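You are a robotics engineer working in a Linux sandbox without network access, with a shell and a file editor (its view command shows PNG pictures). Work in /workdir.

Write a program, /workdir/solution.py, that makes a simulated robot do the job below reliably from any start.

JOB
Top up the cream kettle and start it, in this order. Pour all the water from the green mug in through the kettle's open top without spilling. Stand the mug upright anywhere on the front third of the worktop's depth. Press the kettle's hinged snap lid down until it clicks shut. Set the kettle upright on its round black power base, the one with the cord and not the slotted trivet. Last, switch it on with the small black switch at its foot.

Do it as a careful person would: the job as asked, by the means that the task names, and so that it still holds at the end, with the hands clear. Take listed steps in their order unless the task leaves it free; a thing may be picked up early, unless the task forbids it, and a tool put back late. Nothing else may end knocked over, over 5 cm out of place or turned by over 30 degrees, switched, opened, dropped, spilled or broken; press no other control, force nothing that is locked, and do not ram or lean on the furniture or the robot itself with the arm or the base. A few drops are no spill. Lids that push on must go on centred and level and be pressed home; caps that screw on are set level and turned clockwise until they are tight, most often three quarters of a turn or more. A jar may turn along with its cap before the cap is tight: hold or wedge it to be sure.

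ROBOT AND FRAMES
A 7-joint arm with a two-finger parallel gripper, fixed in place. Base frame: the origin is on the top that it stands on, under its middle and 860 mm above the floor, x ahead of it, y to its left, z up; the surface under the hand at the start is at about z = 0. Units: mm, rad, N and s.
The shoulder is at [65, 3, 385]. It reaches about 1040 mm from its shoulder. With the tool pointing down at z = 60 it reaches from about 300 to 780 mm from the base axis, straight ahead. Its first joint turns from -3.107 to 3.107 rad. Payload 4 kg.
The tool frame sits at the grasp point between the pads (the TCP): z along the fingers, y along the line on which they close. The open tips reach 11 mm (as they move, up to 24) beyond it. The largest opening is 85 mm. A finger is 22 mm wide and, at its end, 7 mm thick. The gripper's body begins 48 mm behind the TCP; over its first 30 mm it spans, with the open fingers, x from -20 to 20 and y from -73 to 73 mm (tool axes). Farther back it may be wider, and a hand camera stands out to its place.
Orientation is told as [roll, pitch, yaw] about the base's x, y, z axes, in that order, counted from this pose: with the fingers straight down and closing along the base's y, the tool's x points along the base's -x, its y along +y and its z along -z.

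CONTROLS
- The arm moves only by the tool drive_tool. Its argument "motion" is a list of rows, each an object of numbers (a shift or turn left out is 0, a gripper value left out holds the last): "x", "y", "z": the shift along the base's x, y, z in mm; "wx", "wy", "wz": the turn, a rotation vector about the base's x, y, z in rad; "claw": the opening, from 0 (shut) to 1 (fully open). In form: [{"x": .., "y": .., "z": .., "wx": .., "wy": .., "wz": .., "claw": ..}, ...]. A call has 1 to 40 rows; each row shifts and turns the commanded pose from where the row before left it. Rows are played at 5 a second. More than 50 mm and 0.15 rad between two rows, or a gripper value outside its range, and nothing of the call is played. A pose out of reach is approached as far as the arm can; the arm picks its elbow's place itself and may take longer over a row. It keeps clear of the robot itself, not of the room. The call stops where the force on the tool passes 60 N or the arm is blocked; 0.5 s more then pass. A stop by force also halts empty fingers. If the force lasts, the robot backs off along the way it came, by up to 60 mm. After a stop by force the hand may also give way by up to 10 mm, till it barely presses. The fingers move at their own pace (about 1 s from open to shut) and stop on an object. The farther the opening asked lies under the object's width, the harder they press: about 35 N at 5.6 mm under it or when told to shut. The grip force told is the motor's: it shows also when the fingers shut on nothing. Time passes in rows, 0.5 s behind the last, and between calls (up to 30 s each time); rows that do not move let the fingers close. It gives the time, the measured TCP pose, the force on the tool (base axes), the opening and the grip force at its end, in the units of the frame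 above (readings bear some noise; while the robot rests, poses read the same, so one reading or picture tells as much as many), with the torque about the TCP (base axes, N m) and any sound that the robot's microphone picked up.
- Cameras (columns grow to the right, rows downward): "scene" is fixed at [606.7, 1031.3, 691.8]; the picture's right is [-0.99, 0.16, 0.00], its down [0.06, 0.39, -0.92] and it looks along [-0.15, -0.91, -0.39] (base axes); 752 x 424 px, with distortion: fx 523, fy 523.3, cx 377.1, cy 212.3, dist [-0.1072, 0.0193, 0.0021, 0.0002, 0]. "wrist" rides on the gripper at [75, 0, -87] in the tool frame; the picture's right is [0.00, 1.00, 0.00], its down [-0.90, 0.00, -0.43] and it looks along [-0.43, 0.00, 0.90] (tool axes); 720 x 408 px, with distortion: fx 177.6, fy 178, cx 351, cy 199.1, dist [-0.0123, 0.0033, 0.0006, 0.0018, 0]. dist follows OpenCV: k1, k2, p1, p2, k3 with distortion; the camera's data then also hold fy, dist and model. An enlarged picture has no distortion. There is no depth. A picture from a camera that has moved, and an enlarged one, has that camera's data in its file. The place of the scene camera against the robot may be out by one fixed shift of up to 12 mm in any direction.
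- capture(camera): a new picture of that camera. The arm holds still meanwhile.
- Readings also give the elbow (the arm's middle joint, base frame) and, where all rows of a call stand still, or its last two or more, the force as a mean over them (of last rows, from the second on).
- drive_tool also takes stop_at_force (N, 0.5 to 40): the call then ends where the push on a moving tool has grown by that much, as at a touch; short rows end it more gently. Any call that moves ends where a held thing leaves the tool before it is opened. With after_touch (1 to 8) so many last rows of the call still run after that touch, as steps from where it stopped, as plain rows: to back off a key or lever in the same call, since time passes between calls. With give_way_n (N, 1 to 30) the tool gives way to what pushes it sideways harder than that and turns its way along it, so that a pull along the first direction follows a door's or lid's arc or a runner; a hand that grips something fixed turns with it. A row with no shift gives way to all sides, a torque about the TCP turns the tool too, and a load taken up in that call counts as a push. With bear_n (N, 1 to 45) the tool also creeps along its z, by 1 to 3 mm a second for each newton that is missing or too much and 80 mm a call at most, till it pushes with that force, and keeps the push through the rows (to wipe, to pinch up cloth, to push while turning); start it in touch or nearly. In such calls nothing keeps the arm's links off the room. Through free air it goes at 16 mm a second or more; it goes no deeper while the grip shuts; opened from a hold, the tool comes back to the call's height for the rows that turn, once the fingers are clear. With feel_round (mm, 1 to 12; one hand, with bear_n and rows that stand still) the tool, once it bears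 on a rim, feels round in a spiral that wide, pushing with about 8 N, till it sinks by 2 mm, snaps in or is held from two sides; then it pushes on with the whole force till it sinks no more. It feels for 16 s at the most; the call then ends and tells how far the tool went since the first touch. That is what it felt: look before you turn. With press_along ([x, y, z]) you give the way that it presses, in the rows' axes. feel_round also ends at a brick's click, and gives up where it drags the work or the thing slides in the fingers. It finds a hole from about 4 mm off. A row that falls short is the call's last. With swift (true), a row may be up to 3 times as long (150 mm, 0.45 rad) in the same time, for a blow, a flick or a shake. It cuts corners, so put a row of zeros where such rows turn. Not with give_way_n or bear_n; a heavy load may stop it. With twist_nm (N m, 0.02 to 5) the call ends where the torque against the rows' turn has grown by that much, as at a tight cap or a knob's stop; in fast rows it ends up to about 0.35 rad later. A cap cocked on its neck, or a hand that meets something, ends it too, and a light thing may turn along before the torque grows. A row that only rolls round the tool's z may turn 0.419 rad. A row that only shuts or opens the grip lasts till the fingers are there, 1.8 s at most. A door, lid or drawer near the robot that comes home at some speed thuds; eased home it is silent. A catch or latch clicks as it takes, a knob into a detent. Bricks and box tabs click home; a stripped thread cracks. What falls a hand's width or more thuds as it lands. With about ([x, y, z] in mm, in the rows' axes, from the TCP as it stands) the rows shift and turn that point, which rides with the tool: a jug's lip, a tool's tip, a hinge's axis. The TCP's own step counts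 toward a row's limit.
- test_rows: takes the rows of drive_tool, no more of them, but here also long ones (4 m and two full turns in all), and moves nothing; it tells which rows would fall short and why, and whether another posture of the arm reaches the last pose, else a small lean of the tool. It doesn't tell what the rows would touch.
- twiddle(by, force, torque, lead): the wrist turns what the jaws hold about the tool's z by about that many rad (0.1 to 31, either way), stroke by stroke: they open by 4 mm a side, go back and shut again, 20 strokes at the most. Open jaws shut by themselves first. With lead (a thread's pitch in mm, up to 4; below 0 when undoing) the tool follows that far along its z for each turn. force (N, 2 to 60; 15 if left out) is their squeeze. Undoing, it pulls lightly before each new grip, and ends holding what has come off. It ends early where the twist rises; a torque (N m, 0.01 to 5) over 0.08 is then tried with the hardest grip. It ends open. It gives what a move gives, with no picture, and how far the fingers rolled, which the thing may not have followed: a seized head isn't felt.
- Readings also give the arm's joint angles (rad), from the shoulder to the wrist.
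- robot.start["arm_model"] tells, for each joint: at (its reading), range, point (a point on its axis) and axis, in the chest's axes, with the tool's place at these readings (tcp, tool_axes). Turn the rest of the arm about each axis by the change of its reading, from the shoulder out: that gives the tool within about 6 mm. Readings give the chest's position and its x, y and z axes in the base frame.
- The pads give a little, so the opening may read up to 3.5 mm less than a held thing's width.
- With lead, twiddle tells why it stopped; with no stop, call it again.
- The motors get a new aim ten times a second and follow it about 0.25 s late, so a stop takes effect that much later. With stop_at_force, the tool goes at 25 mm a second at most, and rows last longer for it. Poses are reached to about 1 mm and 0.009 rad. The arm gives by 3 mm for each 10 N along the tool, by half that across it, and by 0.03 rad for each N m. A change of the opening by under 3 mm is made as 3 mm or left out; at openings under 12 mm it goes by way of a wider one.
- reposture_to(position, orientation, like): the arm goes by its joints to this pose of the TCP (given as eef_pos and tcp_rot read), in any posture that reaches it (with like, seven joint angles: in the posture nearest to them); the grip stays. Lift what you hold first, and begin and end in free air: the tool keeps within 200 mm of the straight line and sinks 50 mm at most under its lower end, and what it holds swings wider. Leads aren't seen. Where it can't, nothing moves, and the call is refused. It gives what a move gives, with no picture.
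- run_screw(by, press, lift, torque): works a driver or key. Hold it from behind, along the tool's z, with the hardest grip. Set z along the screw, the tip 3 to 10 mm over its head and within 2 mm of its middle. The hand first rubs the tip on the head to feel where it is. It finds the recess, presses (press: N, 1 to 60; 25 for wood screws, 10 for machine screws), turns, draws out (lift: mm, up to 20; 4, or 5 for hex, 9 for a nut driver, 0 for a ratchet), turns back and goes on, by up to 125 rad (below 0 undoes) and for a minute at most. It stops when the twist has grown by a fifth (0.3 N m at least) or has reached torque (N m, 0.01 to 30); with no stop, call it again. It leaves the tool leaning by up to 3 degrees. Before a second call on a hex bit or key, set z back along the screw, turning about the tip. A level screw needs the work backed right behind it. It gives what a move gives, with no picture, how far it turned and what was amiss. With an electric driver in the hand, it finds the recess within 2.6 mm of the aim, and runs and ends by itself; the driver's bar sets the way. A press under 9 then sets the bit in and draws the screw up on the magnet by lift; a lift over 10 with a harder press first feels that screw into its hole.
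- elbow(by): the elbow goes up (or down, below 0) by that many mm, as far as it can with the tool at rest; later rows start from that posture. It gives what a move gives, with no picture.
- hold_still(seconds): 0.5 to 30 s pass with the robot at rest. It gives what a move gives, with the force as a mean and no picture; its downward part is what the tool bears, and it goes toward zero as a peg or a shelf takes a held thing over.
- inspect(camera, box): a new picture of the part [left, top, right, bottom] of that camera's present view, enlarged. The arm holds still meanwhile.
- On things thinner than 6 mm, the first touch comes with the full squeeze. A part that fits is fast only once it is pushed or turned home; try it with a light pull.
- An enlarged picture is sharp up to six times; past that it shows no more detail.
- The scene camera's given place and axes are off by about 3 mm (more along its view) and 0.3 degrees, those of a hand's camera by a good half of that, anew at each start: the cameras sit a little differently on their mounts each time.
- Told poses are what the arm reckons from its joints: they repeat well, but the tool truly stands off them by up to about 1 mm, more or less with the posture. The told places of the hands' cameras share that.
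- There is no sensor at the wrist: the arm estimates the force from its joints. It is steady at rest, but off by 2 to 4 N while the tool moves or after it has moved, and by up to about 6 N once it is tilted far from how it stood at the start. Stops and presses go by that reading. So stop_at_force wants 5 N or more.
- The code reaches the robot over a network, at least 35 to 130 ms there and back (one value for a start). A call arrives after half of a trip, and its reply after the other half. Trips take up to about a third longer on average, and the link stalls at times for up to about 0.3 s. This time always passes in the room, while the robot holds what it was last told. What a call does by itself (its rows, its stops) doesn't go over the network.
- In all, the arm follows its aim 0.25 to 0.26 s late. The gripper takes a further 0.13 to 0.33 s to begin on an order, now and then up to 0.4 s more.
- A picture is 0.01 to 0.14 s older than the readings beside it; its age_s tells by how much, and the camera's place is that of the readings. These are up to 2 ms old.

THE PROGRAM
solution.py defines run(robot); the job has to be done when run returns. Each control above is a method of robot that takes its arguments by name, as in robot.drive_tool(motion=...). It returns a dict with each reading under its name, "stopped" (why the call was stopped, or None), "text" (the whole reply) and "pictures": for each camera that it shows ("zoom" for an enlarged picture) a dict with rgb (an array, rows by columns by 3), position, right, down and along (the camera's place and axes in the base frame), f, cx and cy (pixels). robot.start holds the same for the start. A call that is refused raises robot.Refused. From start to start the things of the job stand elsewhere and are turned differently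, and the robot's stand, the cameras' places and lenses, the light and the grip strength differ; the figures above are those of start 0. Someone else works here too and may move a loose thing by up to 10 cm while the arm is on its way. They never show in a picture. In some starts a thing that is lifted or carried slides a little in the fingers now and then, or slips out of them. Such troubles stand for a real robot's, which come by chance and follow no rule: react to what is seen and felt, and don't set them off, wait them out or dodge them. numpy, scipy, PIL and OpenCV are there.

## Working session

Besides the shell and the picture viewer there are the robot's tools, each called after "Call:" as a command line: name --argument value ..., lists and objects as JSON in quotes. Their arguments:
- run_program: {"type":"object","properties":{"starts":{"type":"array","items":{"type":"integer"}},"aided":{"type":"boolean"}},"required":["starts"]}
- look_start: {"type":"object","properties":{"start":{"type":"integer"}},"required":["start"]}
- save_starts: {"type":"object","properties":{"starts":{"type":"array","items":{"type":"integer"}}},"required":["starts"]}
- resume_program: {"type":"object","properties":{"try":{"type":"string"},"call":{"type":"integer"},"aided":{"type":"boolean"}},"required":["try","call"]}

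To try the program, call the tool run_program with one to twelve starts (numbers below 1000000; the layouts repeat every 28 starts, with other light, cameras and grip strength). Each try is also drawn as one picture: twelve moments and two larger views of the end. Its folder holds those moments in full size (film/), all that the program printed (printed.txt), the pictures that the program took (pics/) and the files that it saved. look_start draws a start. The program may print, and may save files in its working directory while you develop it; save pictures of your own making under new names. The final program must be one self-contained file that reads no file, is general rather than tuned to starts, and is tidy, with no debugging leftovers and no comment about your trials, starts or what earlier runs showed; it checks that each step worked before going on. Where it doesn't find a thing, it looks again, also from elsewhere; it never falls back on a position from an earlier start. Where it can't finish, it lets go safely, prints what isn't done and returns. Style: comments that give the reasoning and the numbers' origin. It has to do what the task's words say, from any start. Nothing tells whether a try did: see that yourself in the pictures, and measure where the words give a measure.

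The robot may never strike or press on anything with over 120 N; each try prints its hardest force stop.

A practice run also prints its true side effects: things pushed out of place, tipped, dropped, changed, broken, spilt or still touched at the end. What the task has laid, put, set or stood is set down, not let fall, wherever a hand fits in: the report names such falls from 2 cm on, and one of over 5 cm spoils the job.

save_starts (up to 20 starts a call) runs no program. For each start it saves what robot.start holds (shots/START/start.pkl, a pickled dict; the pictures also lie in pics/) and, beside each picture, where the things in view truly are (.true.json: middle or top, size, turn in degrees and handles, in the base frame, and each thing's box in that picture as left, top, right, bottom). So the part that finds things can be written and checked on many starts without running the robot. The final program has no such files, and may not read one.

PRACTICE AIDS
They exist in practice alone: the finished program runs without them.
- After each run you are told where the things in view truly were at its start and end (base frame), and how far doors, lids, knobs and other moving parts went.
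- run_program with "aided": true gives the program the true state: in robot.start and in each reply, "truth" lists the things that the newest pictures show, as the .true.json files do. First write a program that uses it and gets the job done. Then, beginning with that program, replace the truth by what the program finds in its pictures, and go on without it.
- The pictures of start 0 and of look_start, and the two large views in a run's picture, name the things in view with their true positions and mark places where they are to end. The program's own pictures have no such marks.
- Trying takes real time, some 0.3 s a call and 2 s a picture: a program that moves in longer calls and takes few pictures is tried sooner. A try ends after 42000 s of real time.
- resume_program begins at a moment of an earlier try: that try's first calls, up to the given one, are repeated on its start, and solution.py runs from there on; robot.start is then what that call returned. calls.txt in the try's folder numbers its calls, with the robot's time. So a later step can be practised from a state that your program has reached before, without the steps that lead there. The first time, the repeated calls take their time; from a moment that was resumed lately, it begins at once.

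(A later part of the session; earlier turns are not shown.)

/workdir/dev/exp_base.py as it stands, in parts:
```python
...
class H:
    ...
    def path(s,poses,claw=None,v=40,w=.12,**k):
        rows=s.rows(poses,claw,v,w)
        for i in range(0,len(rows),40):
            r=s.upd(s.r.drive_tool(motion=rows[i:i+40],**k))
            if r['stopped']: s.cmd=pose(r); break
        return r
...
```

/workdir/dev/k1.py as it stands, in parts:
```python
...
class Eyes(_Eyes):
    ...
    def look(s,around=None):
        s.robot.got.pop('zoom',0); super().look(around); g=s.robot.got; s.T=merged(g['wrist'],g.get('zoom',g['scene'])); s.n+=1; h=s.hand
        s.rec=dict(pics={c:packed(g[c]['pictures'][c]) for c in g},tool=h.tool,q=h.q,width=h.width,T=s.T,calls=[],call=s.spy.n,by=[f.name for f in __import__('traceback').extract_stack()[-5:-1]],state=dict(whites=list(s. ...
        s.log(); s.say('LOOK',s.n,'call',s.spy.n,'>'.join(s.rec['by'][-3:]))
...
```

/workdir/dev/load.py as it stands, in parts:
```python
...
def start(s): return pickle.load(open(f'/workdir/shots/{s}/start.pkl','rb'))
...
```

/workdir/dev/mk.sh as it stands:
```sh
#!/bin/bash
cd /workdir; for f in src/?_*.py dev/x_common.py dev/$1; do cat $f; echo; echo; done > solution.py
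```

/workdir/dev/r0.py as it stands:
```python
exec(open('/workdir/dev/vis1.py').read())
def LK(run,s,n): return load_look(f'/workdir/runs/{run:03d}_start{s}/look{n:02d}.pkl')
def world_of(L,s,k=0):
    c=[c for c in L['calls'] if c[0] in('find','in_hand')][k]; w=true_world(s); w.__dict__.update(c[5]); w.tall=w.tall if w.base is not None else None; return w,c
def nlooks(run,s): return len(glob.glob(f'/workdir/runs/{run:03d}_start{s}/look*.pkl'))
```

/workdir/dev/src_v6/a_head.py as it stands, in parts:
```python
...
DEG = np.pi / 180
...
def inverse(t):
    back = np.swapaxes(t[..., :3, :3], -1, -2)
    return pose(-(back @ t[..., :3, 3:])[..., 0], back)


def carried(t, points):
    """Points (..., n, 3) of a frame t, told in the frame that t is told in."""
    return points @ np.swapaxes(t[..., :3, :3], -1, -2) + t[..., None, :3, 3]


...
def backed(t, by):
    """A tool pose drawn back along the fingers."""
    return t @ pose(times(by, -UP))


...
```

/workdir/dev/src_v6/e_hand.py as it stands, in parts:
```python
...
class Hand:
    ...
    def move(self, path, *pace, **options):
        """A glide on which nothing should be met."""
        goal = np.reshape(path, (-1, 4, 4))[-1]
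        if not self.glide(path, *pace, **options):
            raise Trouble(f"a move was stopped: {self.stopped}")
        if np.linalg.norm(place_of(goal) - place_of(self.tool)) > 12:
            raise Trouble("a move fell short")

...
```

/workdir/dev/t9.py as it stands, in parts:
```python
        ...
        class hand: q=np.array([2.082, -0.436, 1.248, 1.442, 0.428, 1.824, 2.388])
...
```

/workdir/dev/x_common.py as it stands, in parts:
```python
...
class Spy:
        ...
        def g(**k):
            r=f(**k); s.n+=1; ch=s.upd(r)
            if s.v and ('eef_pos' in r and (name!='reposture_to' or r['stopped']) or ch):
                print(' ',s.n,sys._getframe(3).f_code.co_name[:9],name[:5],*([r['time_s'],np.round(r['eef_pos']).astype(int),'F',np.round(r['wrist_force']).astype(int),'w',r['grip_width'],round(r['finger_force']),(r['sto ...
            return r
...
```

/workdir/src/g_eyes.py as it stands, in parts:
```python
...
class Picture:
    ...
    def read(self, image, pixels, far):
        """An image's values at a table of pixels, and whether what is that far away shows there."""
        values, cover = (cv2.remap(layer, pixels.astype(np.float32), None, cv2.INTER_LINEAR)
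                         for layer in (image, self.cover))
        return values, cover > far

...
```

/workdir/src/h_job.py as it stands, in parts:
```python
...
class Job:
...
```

View /workdir/runs/057_start675/film.png

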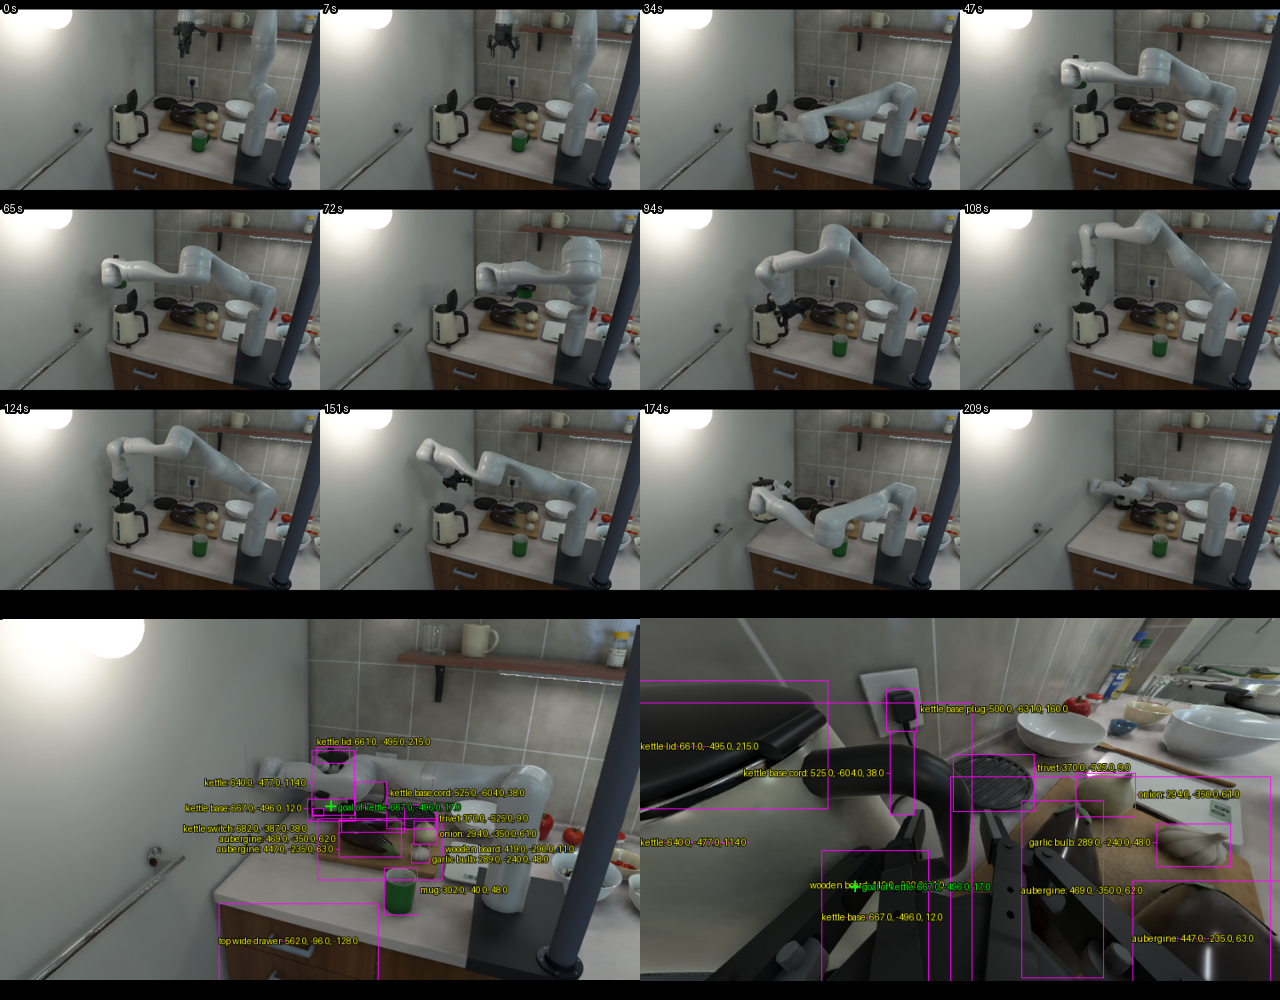

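```bash
cd /workdir && export OMP_NUM_THREADS=1 OPENBLAS_NUM_THREADS=1; tail -14 runs/057_start675/calls.txt | cut -c1-400; grep -h "grasp\|lift_onto\|seat_kett\|in_hand kettle" runs/057_start675/spy.txt | head -0; for s in 672 673 674 676 677 678 679 680 681 682 683; do echo == $s; grep "in_hand kettle" runs/057_start$s/spy.txt | cut -c20-130; grep "seat_kett drive" -B1 -A1 runs/057_start$s/spy.txt | grep -o "w [0-9.]* [0-9]*" | tr '\n' ' '; echo; done
```

```text
101 181.4 s drive_tool
102 181.4 s capture
103 181.5 s inspect
104 184.6 s drive_tool
105 187.3 s drive_tool
106 187.4 s capture
107 187.4 s inspect
108 196.4 s drive_tool
109 198.7 s drive_tool
110 200.0 s drive_tool
111 205.8 s drive_tool
112 206.8 s drive_tool
113 207.9 s drive_tool
114 209.1 s drive_tool
== 672
at [632 -21   3] chg [-1 -1 -2] [ 0 -1 -1] ERR [-2 -2 -2] [0 0 0] q 0.28 [1375 1700] 0.1s tilt 4
at [646 -21 154] chg [3 0 2] [ 0 -1  0] ERR [ 0 -3  0] [-1  0  0] q 0.31 [1374 1755] 0.2s tilt 2
at [ 767 -500  150] chg [-4 -3 -1] [-1  1 -1] ERR [-1 -4 -1] [-1  0 -1] q 0.33 [1387 2022] 0.1s tilt 1
at [ 765 -494   66] chg [0 0 0] [0 0 0] ERR [-1 -4 -2] [-1  0 -1] q 0.30 [1391 2020] 0.1s tilt 0
w 24.4 21 w 35.5 0 w 40.4 22 
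== 673
at [617 -18  11] chg [ 2 -1  2] [-1 -1  0] ERR [ 0 -2  0] [-1  0  0] q 0.25 [1224 2071] 0.1s tilt 3
at [625 -19 149] chg [0 1 0] [0 0 0] ERR [ 0 -1  0] [0 0 0] q 0.28 [1240 2112] 0.1s tilt 1
at [ 725 -505  150] chg [-1 -9  0] [-2  0 -2] ERR [ 1 -1  0] [0 0 0] q 0.26 [1228 1743] 0.1s tilt 2
at [ 722 -499   68] chg [ 0 -2  0] [ 0  0 -1] ERR [ 1 -2  0] [0 0 0] q 0.26 [1235 1616] 0.1s tilt 0
w 24.3 43 w 36.5 0 w 41.3 26 
== 674
at [633 -19   9] chg [-3  0 -3] [ 1  0 -1] ERR [-3 -3 -3] [ 0  1 -1] q 0.32 [1346 2037] 0.1s tilt 3
at [632 -23 138] chg [-3 -6 -6] [ 1  0 -4] ERR [-3 -2 -2] [ 0  0 -1] q 0.32 [1553 1992] 0.1s tilt 3
at [ 691 -491  149] chg [-2  7  0] [1 1 2] ERR [-3 -1 -2] [0 0 0] q 0.31 [1516 2008] 0.2s tilt 2
at [ 692 -495   67] chg [-1 -1  0] [0 0 0] ERR [-2 -3 -1] [-1  0 -1] q 0.30 [1494 2084] 0.1s tilt 0
w 23.6 38 w 36.0 0 w 40.4 22 
== 676
at [646 -26   9] chg [0 0 2] [ 0 -1  0] ERR [ 0 -2  0] [0 0 0] q 0.29 [1362 1853] 0.2s tilt 3
at [650 -23 146] chg [0 3 0] [0 0 1] ERR [-1 -1  0] [0 0 0] q 0.27 [1340 1771] 0.1s tilt 2
at [ 718 -495  147] chg [-1  6  0] [1 0 1] ERR [0 1 0] [0 0 0] q 0.25 [1364 1974] 1.7s tilt 1
at [ 717 -497   67] chg [-1  2  0] [0 0 1] ERR [0 1 0] [0 0 0] q 0.24 [1334 2026] 2.6s tilt 0
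w 24.1 29 w 36.4 0 w 41.6 22 
== 677
at [617 -27  10] chg [0 3 1] [ 1 -1  1] ERR [ 0 -1 -1] [0 0 0] q 0.29 [1259 2069] 0.1s tilt 3
at [625 -27 151] chg [-2 -3 -1] [-1  1  0] ERR [ 0 -2  0] [0 0 0] q 0.27 [1268 2051] 0.1s tilt 1
at [ 719 -497  150] chg [1 1 1] [0 0 0] ERR [-1  0  0] [0 0 0] q 0.24 [1265 1451] 2.8s tilt 0
at [ 717 -496   67] chg [1 2 0] [0 0 1] ERR [0 0 0] [1 0 1] q 0.25 [1243 1415] 2.0s tilt 1
w 24.0 44 w 36.0 0 w 40.8 27 
== 678
at [687 -19   6] chg [-4 -1 -2] [ 0  0 -1] ERR [-1 -2  1] [0 0 0] q 0.28 [1347 1112] 0.1s tilt 4
at [694 -14 145] chg [1 3 0] [ 1 -1  1] ERR [1 0 1] [0 0 0] q 0.32 [1437 1154] 0.1s tilt 2
at [ 788 -541  150] chg [ 0 -1  0] [-1  0  0] ERR [ 0 -3  1] [-1  0 -1] q 0.23 [1447  510] 3.0s tilt 1
at [ 784 -542   67] chg [ 1 -2  0] [ 0  0 -1] ERR [ 0 -3  2] [-1  0 -1] q 0.24 [1451  973] 2.6s tilt 0
w 23.5 32 w 36.1 0 w 40.3 25 
== 679
at [453 421   5] chg [-1  1 -1] [1 0 0] ERR [ 1 -1  0] [0 0 0] q 0.28 [1263 1982] 0.2s tilt 4
at [458 429 148] chg [1 2 1] [1 0 0] ERR [2 0 0] [0 0 0] q 0.30 [1339 1973] 0.1s tilt 1
at [855 152 136] chg [-1 -2 -8] [ 2  3 -5] ERR [-1  1  0] [0 0 0] q 0.30 [1543 1815] 0.1s tilt 4
at [850 158  69] chg [-8  2 -2] [1 3 1] ERR [-1  1  0] [0 0 0] q 0.29 [1610 1888] 0.2s tilt 4
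w 23.7 22 w 36.4 0 w 40.3 22 
== 680
at [695 -30   9] chg [1 2 3] [-1 -2  2] ERR [ 0 -2 -1] [ 0  0 -1] q 0.24 [1242 2127] 3.1s tilt 3
at [704 -34 152] chg [ 1 -5  0] [-1  0 -1] ERR [ 1 -4  0] [-1  0 -1] q 0.27 [1196 2110] 0.1s tilt 3
at [ 773 -513  148] chg [  1 -15  -1] [-2  0 -6] ERR [ 1 -3 -1] [-1  0  0] q 0.30 [1283 1978] 0.1s tilt 1
at [ 768 -496   65] chg [-3  0 -3] [ 2  1 -2] ERR [ 2 -3  0] [-1  0  0] q 0.29 [1314 2030] 0.1s tilt 2
w 24.0 42 w 36.5 0 w 41.5 27 
== 681
at [612 -22  12] chg [1 0 2] [-1 -1  0] ERR [ 0 -4  0] [-1  0  0] q 0.26 [1254  463] 0.1s tilt 2
at [616 -23 150] chg [-1 -1 -1] [-1  1  0] ERR [ 1 -4  0] [-1  0  0] q 0.24 [1254  319] 3.0s tilt 1
at [ 770 -501  148] chg [ 2 -3  2] [-1 -1 -1] ERR [ 2 -5  1] [-1 -1  0] q 0.26 [1257  490] 2.0s tilt 1
at [ 769 -502   66] chg [ 2 -5 -1] [-1  0 -1] ERR [ 3 -5  1] [-1 -1  0] q 0.22 [1278  668] 2.7s tilt 1
w 24.3 40 w 36.5 0 w 40.6 23 
== 682
at [387 389  20] chg [0 0 0] [-1  1  0] ERR [-1  1  1] [0 1 0] q 0.19 [1122 1496] 2.8s tilt 1
at [388 391 151] chg [-1  2  0] [ 0  0 -1] ERR [ 0  2 -1] [0 0 0] q 0.19 [1166 1637] 2.7s tilt 1
at [870 143 144] chg [14 -9  0] [-1 -2 -5] ERR [ 1 -2 -1] [0 0 0] q 0.22 [1161 1807] 3.1s tilt 4
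at [860 158  68] chg [0 2 0] [0 0 0] ERR [ 2  0 -1] [0 0 0] q 0.27 [1198 1703] 0.1s tilt 1
w 24.0 36 w 36.4 0 w 38.8 19 
== 683
at [625 -22  15] chg [ 4 -4  3] [ 0 -2 -2] ERR [ 1 -3  0] [-1  0  0] q 0.26 [1300  537] 0.1s tilt 1
at [630 -22 156] chg [-2  1 -1] [0 1 0] ERR [ 1 -3  1] [-1 -1  0] q 0.26 [1300  120] 2.9s tilt 2
at [ 722 -502  148] chg [ 1 -6  0] [-1  0 -2] ERR [ 2 -1  2] [ 0 -1  0] q 0.28 [1325  620] 0.1s tilt 1
at [ 714 -495   65] chg [-2  1 -2] [1 1 0] ERR [ 0 -1  0] [0 0 0] q 0.21 [1315  769] 3.2s tilt 2
w 23.9 20 w 36.5 0 w 43.3 20 
```

```bash
cd /workdir && export OMP_NUM_THREADS=1 OPENBLAS_NUM_THREADS=1; python3 dev/lk.py view/a.png 057_start675:20 057_start675:21 057_start675:22 057_start675:23; cat dev/lk.py
```

```text
import sys,pickle,cv2,numpy as np
sys.path.insert(0,'/workdir/dev'); from mont import mont
ims=[]
for a in sys.argv[2:]:
    d,n=a.split(':'); L=pickle.load(open(f'/workdir/runs/{d}/look{int(n):02d}.pkl','rb'))
    for c in ('wrist','scene'):
        im=cv2.imdecode(L['pics'][c]['rgb'],1)[...,::-1].copy(); ims.append(im)
mont(ims,sys.argv[1],2,360)
```

View /workdir/view/a.png

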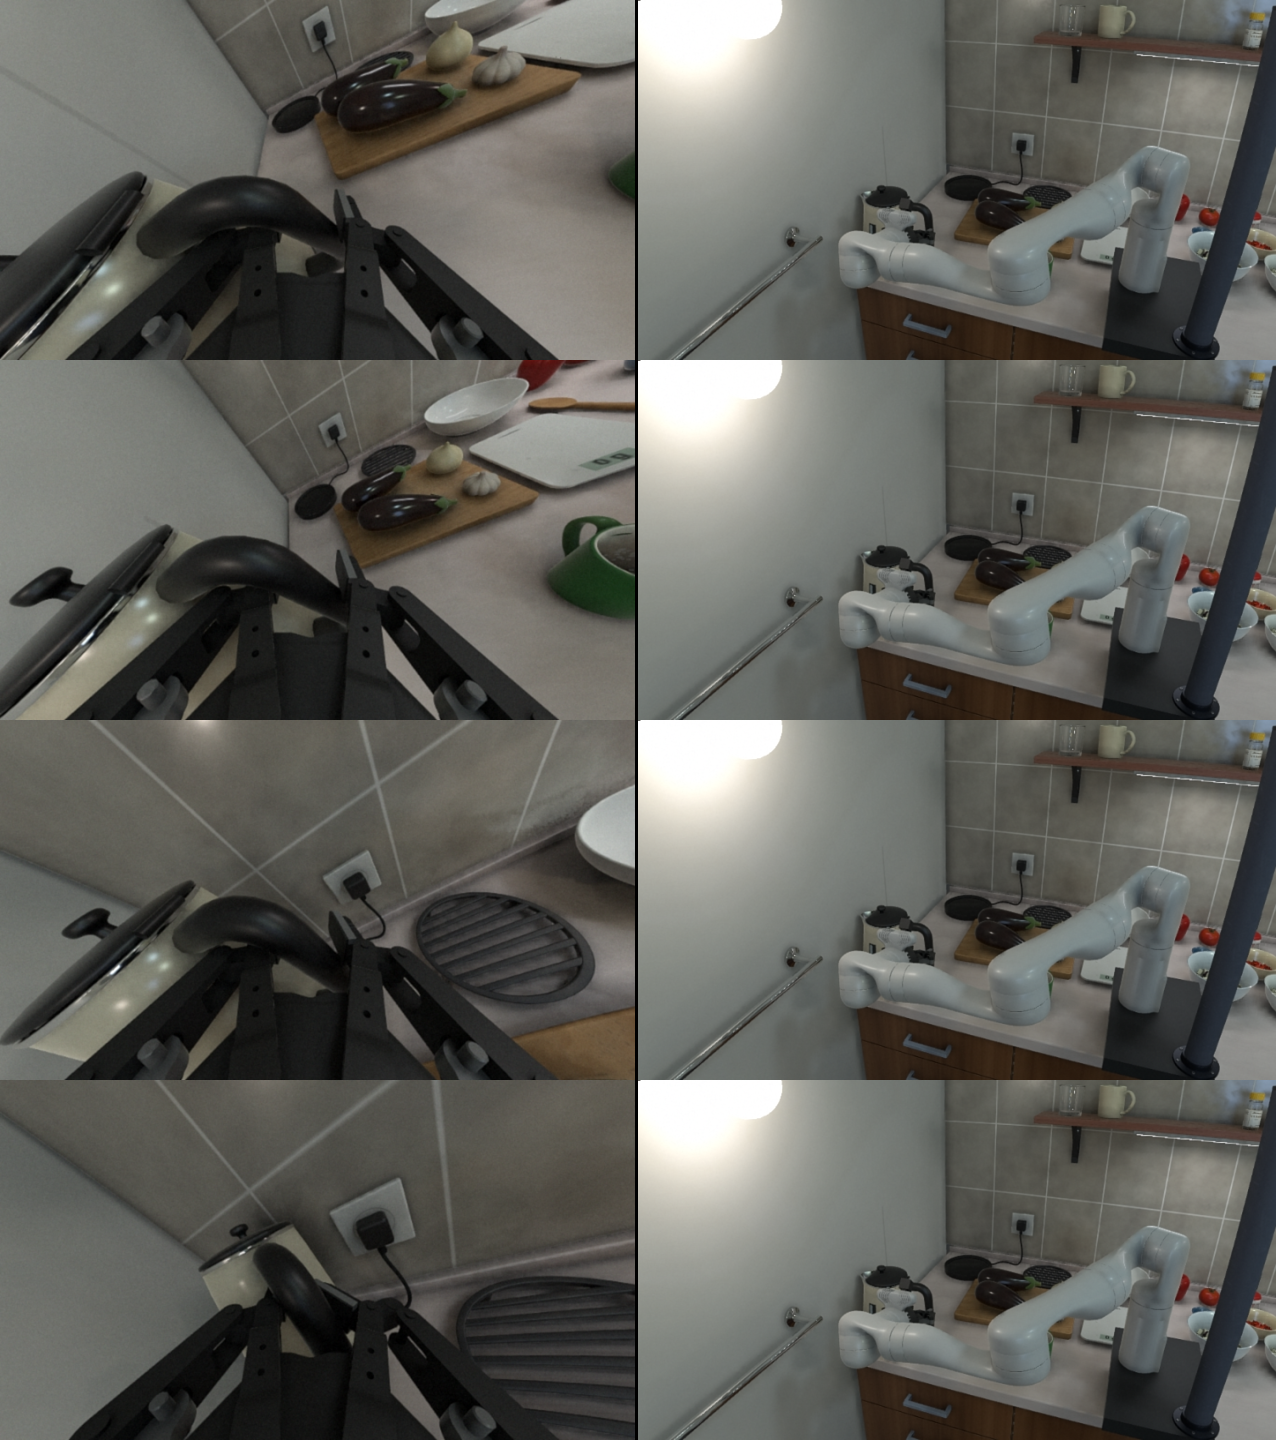

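```bash
cd /workdir && export OMP_NUM_THREADS=1 OPENBLAS_NUM_THREADS=1; cat > dev/t37.py <<'E'
exec(open('/workdir/dev/r0.py').read())
import re
for d in sorted(sum((glob.glob('/workdir/runs/'+a) for a in sys.argv[1:]),[])):
    s=int(d.split('start')[1]); out=[]
    sq=re.findall(r'lift_onto drive.* w 2\d\.\d (\d+)|seat_kett drive.* w 2\d\.\d (\d+)',open(d+'/spy.txt').read()) if os.path.exists(d+'/spy.txt') else []
    for f in sorted(glob.glob(d+'/look*.pkl')):
        R=pickle.load(open(f,'rb'))
        for c in R['calls']:
            if c[0]=='in_hand' and c[1]=='kettle' and (c[6] is not None or c[4] is not None):
                k=c[6] if c[6] is not None else c[4]; T=R['tool']; g=inverse(k)@T
                bar=carried(inverse(T)@k,np.linspace([127,0,71],[121.8,0,157],50)); bar=np.vstack([bar,carried(inverse(T)@k,np.linspace([121.8,0,157],[115.6,0,172.5],10))]); b=bar[np.abs(bar[:,0]).argmin()]
                z=g[:3,2]; side=np.sign(z[1])
                out.append('dip%3.0f rel%3.0f sw%4.0f z%4.0f h%4.0f w%3.0f'%(-np.arcsin(T[2,2])/DEG,-np.arcsin(z[2])/DEG,np.arctan2(z[0],abs(z[1]))/DEG,b[2],g[2,3],R['width']))
    if out: print(d[14:17],s,[a or b for a,b in sq][:1],' | '.join(out[:5]))
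E
sed -i '1a import os' dev/t37.py; python3 dev/t37.py '04*' '05*'
```

```text
042 644 ['26'] dip 10 rel 13 sw   2 z  -5 h 129 w 37 | dip 10 rel 12 sw   3 z  -6 h 129 w 38 | dip  7 rel 11 sw   5 z  -7 h 130 w 40 | dip 11 rel 14 sw   2 z  -6 h 130 w 40
042 647 ['20'] dip 10 rel 11 sw  -0 z  -9 h 131 w 40 | dip 10 rel  8 sw  -4 z -10 h 131 w 46 | dip  3 rel  5 sw   1 z  -6 h 133 w 46 | dip  5 rel  5 sw  -0 z  -6 h 133 w 46
042 648 ['32'] dip 10 rel 20 sw  11 z -11 h 125 w 33 | dip 10 rel 21 sw  11 z -11 h 126 w 35 | dip 16 rel 24 sw   8 z -12 h 126 w 35 | dip 24 rel 29 sw   1 z -13 h 125 w 34
042 650 ['38'] dip  1 rel  9 sw   9 z  -6 h 126 w 31 | dip  1 rel 21 sw  11 z -12 h 127 w 36 | dip 18 rel 21 sw  10 z -18 h 128 w 34 | dip 18 rel 20 sw   9 z -18 h 127 w 34 | dip 18 rel 20 sw   9 z -19 h 127 w 34
042 652 ['29'] dip 10 rel 17 sw   8 z  -9 h 127 w 35 | dip 10 rel 19 sw  12 z  -9 h 128 w 37 | dip 13 rel 19 sw  11 z -10 h 127 w 37 | dip 19 rel 24 sw   4 z -11 h 128 w 37
042 653 ['33'] dip 10 rel 14 sw   6 z  -6 h 127 w 33 | dip 10 rel 16 sw   7 z  -7 h 129 w 36 | dip 10 rel 17 sw   9 z  -9 h 128 w 38 | dip 17 rel 23 sw   2 z  -7 h 128 w 38
042 655 ['39'] dip 10 rel 19 sw  12 z  -8 h 126 w 31 | dip 10 rel 26 sw  11 z -12 h 125 w 34 | dip 21 rel 30 sw   7 z -14 h 125 w 32 | dip 30 rel 30 sw   5 z -15 h 125 w 32
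042 656 ['20'] dip 10 rel 11 sw   1 z  -7 h 132 w 40 | dip 10 rel 11 sw   1 z  -6 h 132 w 40 | dip  6 rel  9 sw   3 z  -6 h 132 w 41 | dip  9 rel 10 sw   1 z  -6 h 132 w 41
042 657 ['42'] dip 19 rel 27 sw  10 z  -6 h 124 w 30 | dip 20 rel 33 sw  11 z -10 h 124 w 32 | dip 25 rel 30 sw   7 z -14 h 127 w 31 | dip 25 rel 30 sw   7 z -13 h 127 w 31 | dip 25 rel 30 sw   7 z -14 h 127 w 31
042 659 ['34'] dip 10 rel 17 sw   7 z  -6 h 126 w 33 | dip 10 rel 20 sw  10 z -10 h 126 w 36 | dip 14 rel 22 sw   8 z -11 h 127 w 36 | dip 22 rel 27 sw   2 z -10 h 126 w 36
042 660 ['41'] dip 10 rel 19 sw  10 z  -8 h 125 w 29 | dip 10 rel 29 sw   9 z -15 h 124 w 32 | dip 10 rel 29 sw   9 z -15 h 124 w 32 | dip 30 rel 29 sw   7 z -16 h 124 w 33 | dip 10 rel 19 sw  11 z  -7 h 126 w 30
042 661 ['36'] dip 10 rel 20 sw  13 z  -9 h 127 w 31 | dip 10 rel 26 sw  11 z -14 h 125 w 34 | dip 20 rel 27 sw   9 z -14 h 124 w 34 | dip 26 rel 29 sw  10 z -15 h 124 w 32 | dip 29 rel 29 sw  10 z -14 h 125 w 32
043 660 ['40'] dip 10 rel 14 sw   7 z  -9 h 124 w 40 | dip 10 rel 14 sw   9 z -10 h 125 w 42 | dip 10 rel 12 sw   4 z -14 h 126 w 40 | dip 13 rel 12 sw   3 z -15 h 126 w 40
044 650 ['37'] dip  1 rel  4 sw   4 z  -9 h 127 w 40 | dip  1 rel  4 sw   7 z -10 h 128 w 42 | dip  1 rel  4 sw   7 z -10 h 128 w 42 | dip  5 rel  6 sw   3 z -10 h 128 w 42 | dip  1 rel  4 sw   6 z  -8 h 125 w 39
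045 650 ['38'] dip 12 rel 11 sw  -1 z  -7 h 125 w 41 | dip 12 rel 12 sw  -0 z  -7 h 125 w 41 | dip 13 rel 13 sw  -2 z  -7 h 125 w 41 | dip 13 rel 12 sw  -3 z  -7 h 124 w 41
046 660 ['41'] dip 30 rel 30 sw   0 z  -5 h 122 w 39 | dip 30 rel 31 sw  -0 z  -6 h 122 w 39 | dip 31 rel 28 sw -13 z  -8 h 126 w 41 | dip 28 rel 27 sw -13 z  -9 h 126 w 41
047 661 ['36'] dip 21 rel 21 sw   1 z -11 h 124 w 40 | dip 21 rel 21 sw   1 z -12 h 123 w 40 | dip 22 rel 21 sw   1 z -11 h 124 w 40 | dip 23 rel 21 sw  -0 z -11 h 124 w 40
048 659 ['34'] dip 21 rel 21 sw  -0 z  -9 h 124 w 41 | dip 21 rel 21 sw  -0 z  -9 h 125 w 41 | dip 23 rel 23 sw  -6 z -10 h 125 w 42 | dip 24 rel 23 sw  -6 z  -9 h 124 w 42
052 657 ['42'] dip 22 rel 24 sw   0 z  -9 h 124 w 42 | dip 21 rel 23 sw   0 z -10 h 123 w 42 | dip 24 rel 22 sw  -8 z -15 h 127 w 40 | dip 23 rel 21 sw  -8 z -13 h 126 w 40
054 657 ['41'] dip 21 rel 21 sw   2 z -12 h 124 w 39 | dip 21 rel 21 sw   1 z -14 h 123 w 39 | dip 21 rel 17 sw  -8 z -17 h 128 w 41 | dip 18 rel 16 sw  -8 z -18 h 128 w 42
055 661 ['36'] dip 21 rel 23 sw  -2 z  -9 h 123 w 41 | dip 21 rel 23 sw  -2 z -11 h 123 w 41 | dip 23 rel 23 sw  -2 z -10 h 124 w 41 | dip 23 rel 23 sw  -2 z -11 h 124 w 41 | dip 23 rel 22 sw  -3 z  -7 h 125 w 40
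056 650 ['36'] dip 12 rel 12 sw  -0 z  -9 h 124 w 40 | dip 13 rel 12 sw  -0 z  -8 h 125 w 41 | dip 13 rel 13 sw  -1 z -10 h 129 w 42 | dip 12 rel 12 sw  -0 z -10 h 128 w 42 | dip 13 rel 12 sw  -1 z  -9 h 128 w 42
057 672 ['21'] dip 21 rel 21 sw  -1 z  -7 h 124 w 40 | dip 21 rel 20 sw  -1 z  -7 h 125 w 42 | dip 21 rel 20 sw  -2 z  -7 h 124 w 42 | dip 21 rel 20 sw  -1 z  -6 h 124 w 42
057 673 ['43'] dip 21 rel 22 sw   0 z  -8 h 124 w 41 | dip 21 rel 22 sw   0 z  -8 h 124 w 41 | dip 22 rel 24 sw  -2 z  -8 h 123 w 41 | dip 24 rel 24 sw  -3 z  -9 h 124 w 41
057 674 ['38'] dip 21 rel 20 sw  -1 z  -6 h 123 w 40 | dip 21 rel 19 sw  -5 z  -4 h 130 w 42 | dip 19 rel 18 sw  -4 z  -3 h 130 w 42 | dip 17 rel 17 sw  -3 z  -4 h 131 w 42
057 675 ['25'] dip 21 rel 22 sw  -1 z -11 h 123 w 41 | dip 21 rel 18 sw -11 z -13 h 124 w 45 | dip 18 rel 11 sw -16 z -18 h 130 w 45 | dip 10 rel-11 sw -56 z -23 h 144 w 43
057 676 ['29'] dip 22 rel 21 sw  -1 z  -5 h 123 w 42 | dip 21 rel 21 sw  -1 z  -6 h 123 w 42 | dip 21 rel 20 sw   0 z  -6 h 124 w 42 | dip 20 rel 20 sw   1 z  -6 h 124 w 42
057 677 ['44'] dip 21 rel 20 sw   1 z  -5 h 123 w 41 | dip 21 rel 21 sw   0 z  -7 h 123 w 41 | dip 21 rel 22 sw  -0 z  -7 h 123 w 41 | dip 21 rel 21 sw  -0 z  -8 h 122 w 41
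057 678 ['32'] dip 12 rel 12 sw  -1 z  -9 h 125 w 40 | dip 12 rel 11 sw  -1 z  -9 h 126 w 43 | dip 12 rel 12 sw  -0 z  -9 h 127 w 43 | dip 12 rel 12 sw  -1 z  -9 h 127 w 43
057 679 ['22'] dip 21 rel 20 sw  -0 z  -7 h 124 w 40 | dip 21 rel 20 sw  -1 z  -7 h 124 w 42 | dip 20 rel 16 sw  -7 z  -6 h 132 w 44 | dip 17 rel 13 sw  -6 z  -4 h 133 w 44
057 680 ['42'] dip 21 rel 22 sw   2 z  -8 h 124 w 42 | dip 21 rel 23 sw   1 z  -9 h 123 w 42 | dip 25 rel 25 sw  -6 z -12 h 124 w 41 | dip 26 rel 23 sw  -8 z -14 h 125 w 40
057 681 ['40'] dip 21 rel 21 sw   1 z  -8 h 123 w 41 | dip 21 rel 21 sw   1 z  -8 h 123 w 41 | dip 22 rel 22 sw   0 z  -7 h 123 w 41 | dip 23 rel 23 sw  -2 z  -8 h 123 w 41
057 682 ['36'] dip 30 rel 29 sw   1 z  -5 h 123 w 39 | dip 30 rel 30 sw   1 z  -5 h 122 w 39 | dip 29 rel 32 sw  -5 z  -6 h 122 w 40 | dip 32 rel 32 sw  -6 z  -6 h 123 w 40
057 683 ['20'] dip 21 rel 21 sw  -1 z  -8 h 122 w 43 | dip 21 rel 21 sw  -2 z  -8 h 123 w 43 | dip 22 rel 22 sw  -4 z  -9 h 124 w 43 | dip 23 rel 22 sw  -4 z  -7 h 123 w 43
```

```bash
cd /workdir && cat > solution.py <<'E'
def run(robot):
    print({k:robot.start[k] for k in ('eef_pos','tcp_rot','joint angles','elbow')}); print(robot.start['text'][:900])
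E
```

```text
(no output)
```

Call:
resume_program --try "057_start675" --call 113 --aided false

```text
start 675: the program ran to its end; ended at 208 s after 0 calls; force stops 0; side effects: none; picture: runs/058_start675/film.png
truly, at the start (base frame, mm): mug middle [308.0, -72.0, 48.0], turned -132.0 degrees; kettle middle [699.0, -8.0, 98.0], turned -176.0 degrees; kettle lid middle [677.0, -10.0, 256.0], turned to 81.9 degrees (shut 0.0, open 82.0); kettle base top [667.0, -496.0, 17.0], turned -180.0 degrees; kettle switch middle [668.0, 87.0, 22.0], turned to -0.0 degrees (shut 0.0, open 14.0)
truly, at the end (base frame, mm): mug middle [302.0, -40.0, 48.0], turned -105.0 degrees; kettle middle [640.0, -477.0, 114.0], turned 141.0 degrees; kettle lid middle [661.0, -495.0, 215.0], turned to -0.0 degrees (shut 0.0, open 82.0); kettle switch middle [682.0, -387.0, 38.0], turned to 0.0 degrees (shut 0.0, open 14.0); aubergine middle [469.0, -350.0, 62.0], turned -168.0 degrees; kettle base middle [667.0, -496.0, 12.0], turned 160.0 degrees; kettle base cord middle [525.0, -604.0, 38.0]; kettle base plug middle [500.0, -631.0, 160.0], turned -180.0 degrees; aubergine middle [447.0, -235.0, 63.0], turned 171.0 degrees; wooden board middle [419.0, -290.0, 11.0], turned -177.0 degrees; trivet middle [370.0, -525.0, 9.0], turned -180.0 degrees; onion middle [294.0, -350.0, 61.0], turned -180.0 degrees; garlic bulb middle [289.0, -240.0, 48.0], turned -180.0 degrees; top wide drawer middle [562.0, -96.0, -128.0], slid to 0.0 (shut 0.0, open 380.0)
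truly, parts that move: kettle lid turns from 0 (shut) to 82 (open) degrees: 81.9 at the start, -0 to 81.9 on the way, -0 at the end; kettle switch turns from 0 (shut) to 14 (open) degrees: -0 at the start, -0 to -0 on the way, 0 at the end; top wide drawer slides from 0 (shut) to 380 (open) mm: 0 at the start, 0 to 0 on the way, 0 at the end
{'eef_pos': [569.4, -420.3, 138.0], 'tcp_rot': [0.005, 1.201, 0.88], 'joint angles': [-0.276, 1.74, 0.37, 0.024, -2.405, -1.874, 1.232], 'elbow': [457.2, -117.9, 312.1]}
time_s: 207.9
eef_pos: [569.4, -420.3, 138.0]
tcp_rot: [0.005, 1.201, 0.88]
wrist_force: [0.8, -2.8, -2.0]
moment: [0.19, 0.65, -0.42]
grip_width: 46.5
finger_force: 0.0
joint angles: [-0.276, 1.74, 0.37, 0.024, -2.405, -1.874, 1.232]
elbow: [457.2, -117.9, 312.1]
out of reach, approached as far as the arm can: row 2 (row 2: joint 4 at its end (1 is at the shoulder); short by 16.0 mm and 0.0 rad)
joints allow a turn about the tool's z of: [4.189, -1.745]
chest position: [-0.0, -0.1, 384.7]
chest axes: [[1.0, 0.0, 0.0], [0.0, 1.0, 0.0], [0.0, 0.0, 1.0]]
stops so far: 1
```

```bash
cd /workdir && sed -i 's/^STR={/STR={675:22,683:20,680:42,679:22,682:36,674:38,/' dev/k1.py && cat dev/k1.py > dev/k7.py; cat >> dev/k7.py <<'E'
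WRENCH_GRIPS=backed(WRENCH_GRIPS,DEEP)
_ch=Job.check_hold; _n=[0]
def _c(s,may_slide=False):
    _ch(s,may_slide)
    if may_slide and s.held=='kettle':
        _n[0]+=1
        if _n[0]==1:
            for k in range(2):
                s.hand.move(s.trail[::-1],100,.35); s.look(); s.hand.move(s.trail,100,.35); s.look()
Job.check_hold=_c
E
sed -i 's/out\[:5\]/out[:9]/' dev/t37.py; dev/mk.sh k7.py; sed -i 's/backed(WRENCH_GRIPS,DEEP)/backed(WRENCH_GRIPS,7)/' solution.py; for s in 683 680 679 682 674; do grep -m1 -B3 "clear_base>find_base" runs/057_start$s/spy.txt | grep -o "^ *[0-9]* retreat" ; grep -m1 "retreat" runs/057_start$s/spy.txt | head -0;  awk '/shut_lid.*click/{f=1} f&&/retreat/{print "'$s'",$1; exit}' runs/057_start$s/spy.txt; done
```

```text
  71 retreat
683 71
  88 retreat
680 88
  85 retreat
679 85
  85 retreat
682 85
  72 retreat
674 72
```

Call:
resume_program --try "057_start675" --call 72 --aided true

```text
start 675: the program ran to its end; ended at 297 s after 92 calls; force stops 0; side effects: kettle tipped; spilled 518 ml or g; aubergine was pushed out of place; something was spilt; picture: runs/059_start675/film.png
truly, at the start (base frame, mm): mug middle [308.0, -72.0, 48.0], turned -132.0 degrees; kettle middle [699.0, -8.0, 98.0], turned -176.0 degrees; kettle lid middle [677.0, -10.0, 256.0], turned to 81.9 degrees (shut 0.0, open 82.0); kettle base top [667.0, -496.0, 17.0], turned -180.0 degrees; kettle switch middle [668.0, 87.0, 22.0], turned to -0.0 degrees (shut 0.0, open 14.0)
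truly, at the end (base frame, mm): mug middle [302.0, -40.0, 48.0], turned -105.0 degrees; kettle middle [687.0, -361.0, 94.0], turned -41.0 degrees; worktop top [14.0, -32.0, 0.0], turned -180.0 degrees; kettle lid middle [601.0, -419.0, 83.0], turned to -0.0 degrees (shut 0.0, open 82.0); top wide drawer middle [562.0, -96.0, -128.0], slid to 0.0 (shut 0.0, open 380.0); aubergine middle [430.0, -230.0, 63.0], turned 168.0 degrees; wooden board middle [416.0, -291.0, 11.0], turned -176.0 degrees; aubergine middle [442.0, -332.0, 57.0], turned 125.0 degrees
truly, parts that move: kettle lid turns from 0 (shut) to 82 (open) degrees: 81.9 at the start, -0 to 81.9 on the way, -0 at the end; kettle switch turns from 0 (shut) to 14 (open) degrees: -0 at the start, -0 to -0 on the way, -0 at the end; top wide drawer slides from 0 (shut) to 380 (open) mm: 0 at the start, 0 to 0 on the way, 0 at the end; middle wide drawer slides from 0 (shut) to 380 (open) mm: 0 at the start, 0 to 0 on the way, 0 at the end
Trying to set the kettle on its base: a move was stopped: stopped in row 11: the held thing left the tool; the commanded pose is now the measured one.
Trying to set the kettle on its base: the kettle met nothing to stand on.
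Trying to set the kettle on its base: the kettle met nothing to stand on.
Trying to set the kettle on its base: the kettle met nothing to stand on.
Trying to set the kettle on its base: the kettle met nothing to stand on.
Trying to set the kettle on its base: the kettle met nothing to stand on.
Trying to set the kettle on its base: the kettle met nothing to stand on.
Trying to set the kettle on its base: the kettle met nothing to stand on.
Trying to set the kettle on its base: the kettle met nothing to stand on.
Trying to set the kettle on its base: the kettle met nothing to stand on.
Not done: set the kettle on its base; switch it on
calls 92 real 6649 cpu 45
```

```bash
cd /workdir && export OMP_NUM_THREADS=1 OPENBLAS_NUM_THREADS=1; python3 dev/t37.py '059*'; cut -c1-200 runs/059_start675/spy.txt | sed -n 14,62p
```

```text
059 675 ['27'] dip 21 rel 20 sw  -3 z  -3 h 126 w 42 | dip 21 rel 16 sw -10 z  -2 h 133 w 47 | dip 16 rel 11 sw -13 z   2 h 135 w 45 | dip 21 rel 10 sw -20 z   3 h 136 w 44 | dip 21 rel-39 sw  33 z 466 h-101 w 36 | dip 12 rel-29 sw  47 z 463 h -97 w 36 | dip 12 rel-29 sw  47 z 386 h -99 w 36 | dip 13 rel-29 sw  46 z 383 h -99 w 36 | dip 13 rel-29 sw  46 z 384 h-100 w 36
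    LOOK 5 call 25 clear_base>find_base>look
    find base at [ 668 -500    0] chg [ 3 -1  0] [0 0 0] ERR [ 1 -4  0] [0 0 0] q 0.42 [280 175] 0.1s lid 0
    plan make_ready lift_onto_base 0.58 0.2s
  31 come_to drive 184.2 [600  72 157] F [ 4  1 -1] w 46.5 0   
    LOOK 6 call 33 lift_onto_base>come_to>look
    find kettle at [731  -8   0] chg [ 0 -1  0] [0 0 1] ERR [ 1 -2  0] [0 0 1] q 0.38 [1750  117] 0.1s lid 0
  34 grasp drive 185.7 [600  69 157] F [ 4  2 -1] w 46.5 0   
  35 grasp drive 189.8 [605 -16 124] F [ 4  1 -2] w 46.5 0   
  36 lift_onto drive 191.2 [606 -15 125] F [ 6  0 -1] w 23.7 27   [(kettle, [[697, -8, 98], -176, 0])]
  37 seat_kett drive 192.3 [605 -16 124] F [ 4  0 -2] w 36.1 0   
  38 lift_onto drive 196.1 [607 -15 142] F [  5  -1 -15] w 42.3 16   [(kettle, [[695, -8, 106], -177, 5])]
  39 look captu [(kettle, [[695, -8, 106], -178, 5])]
  40 look inspe [(kettle, [[694, -8, 106], -178, 5])]
    LOOK 7 call 40 _c>check_hold>look
    in_hand kettle at [718  -8   7] chg [-2 -1  1] [ 0 -1 -2] ERR [ 0 -2  1] [0 0 0] q 0.31 [1467  713] 0.1s tilt 4
  41 lift_onto drive 200.0 [606 -16 275] F [  4   0 -17] w 47.1 27   [(kettle, [[692, -16, 230], 177, 8])]
  42 look captu [(kettle, [[691, -16, 230], 177, 8])]
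  43 look inspe [(kettle, [[691, -16, 229], 177, 8])]
    LOOK 8 call 43 _c>check_hold>look
    in_hand kettle at [709 -12 130] chg [-3 -1 -6] [ 4  1 -6] ERR [-1 -3  1] [0 0 0] q 0.38 [1688  766] 0.1s tilt 8
    plan plan lift_onto_base 0.38 0.1s
  44 lift_onto drive 207.6 [ 548 -500  281] F [  4   1 -16] w 44.9 24   [(kettle, [[640, -503, 245], 177, 6])]
  45 look captu [(kettle, [[640, -504, 245], 177, 6])]
    LOOK 9 call 46 _c>check_hold>look
    in_hand kettle at [ 671 -498  149] chg [-1  2 -5] [ 5  1 -4] ERR [-2 -2  0] [0 0 0] q 0.28 [1643  331] 0.2s tilt 5
    under base at [ 667 -497    0] chg [-1  2  0] [0 0 0] ERR [ 0 -1  0] [0 0 0] q 0.42 [ 20 271] 0.1s
  47 _c drive 214.9 [607 -16 277] F [  4   0 -16] w 44.4 22   [(kettle, [[691, -32, 229], 167, 12])]
  49 look inspe [(kettle, [[691, -34, 229], 166, 12])]
    LOOK 10 call 49 lift_onto_base>_c>look
    in_hand kettle at [712 -21 130] chg [-5 -9 -4] [ 1  2 -6] ERR [-2  2  1] [0 0 1] q 0.41 [1623  756] 0.2s tilt 12
  50 _c drive 217.9 [ 578 -139  284] F [ 4  1 -2] w 36.3 0 stopped in row 11: the held thing left the tool; the command  [(kettle, [[635, -258, 133], -12, 68]), (wooden board, [[416, -291, 11], -176, 
    TROUBLE a move was stopped: stopped in row 11: the held thing left the tool; the commanded pose is now the measured one
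  51 retreat drive 221.6 [606 -15 272] F [ 4  0 -2] w 36.3 0   [(kettle, [[686, -360, 94], -42, 89])]
    LOOK 11 call 53 run>free_hand>look
    in_hand kettle at None chg - ERR - q -0.06 [1454  329] 3.1s tilt None
    TROUBLE the kettle is not seen in the hand
    plan plan put_down 0.44 0.1s
  54 put_down drive 226.6 [618   6 278] F [ 3  0 -2] w 36.3 0   
  55 put_down drive 228.3 [612 -26 278] F [ 5  2 -2] w 36.3 0   
    LOOK 12 call 57 free_hand>put_down>look
    in_hand kettle at None chg - ERR - q -0.15 [672 470] 3.0s tilt None
    TROUBLE the kettle is not seen in the hand
  58 set_down drive 237.8 [612 -26 148] F [ 4  2 -1] w 36.3 0   
  59 put_down drive 243.2 [612 -26 114] F [4 2 0] w 36.3 0   
    TROUBLE the kettle met nothing to stand on
    LOOK 13 call 61 run>free_hand>look
    in_hand kettle at None chg - ERR - q -0.10 [770 590] 2.0s tilt None
    TROUBLE the kettle is not seen in the hand
  62 free_hand drive 246.6 [612 -27 114] F [ 4  2 -1] w 36.3 0   
```

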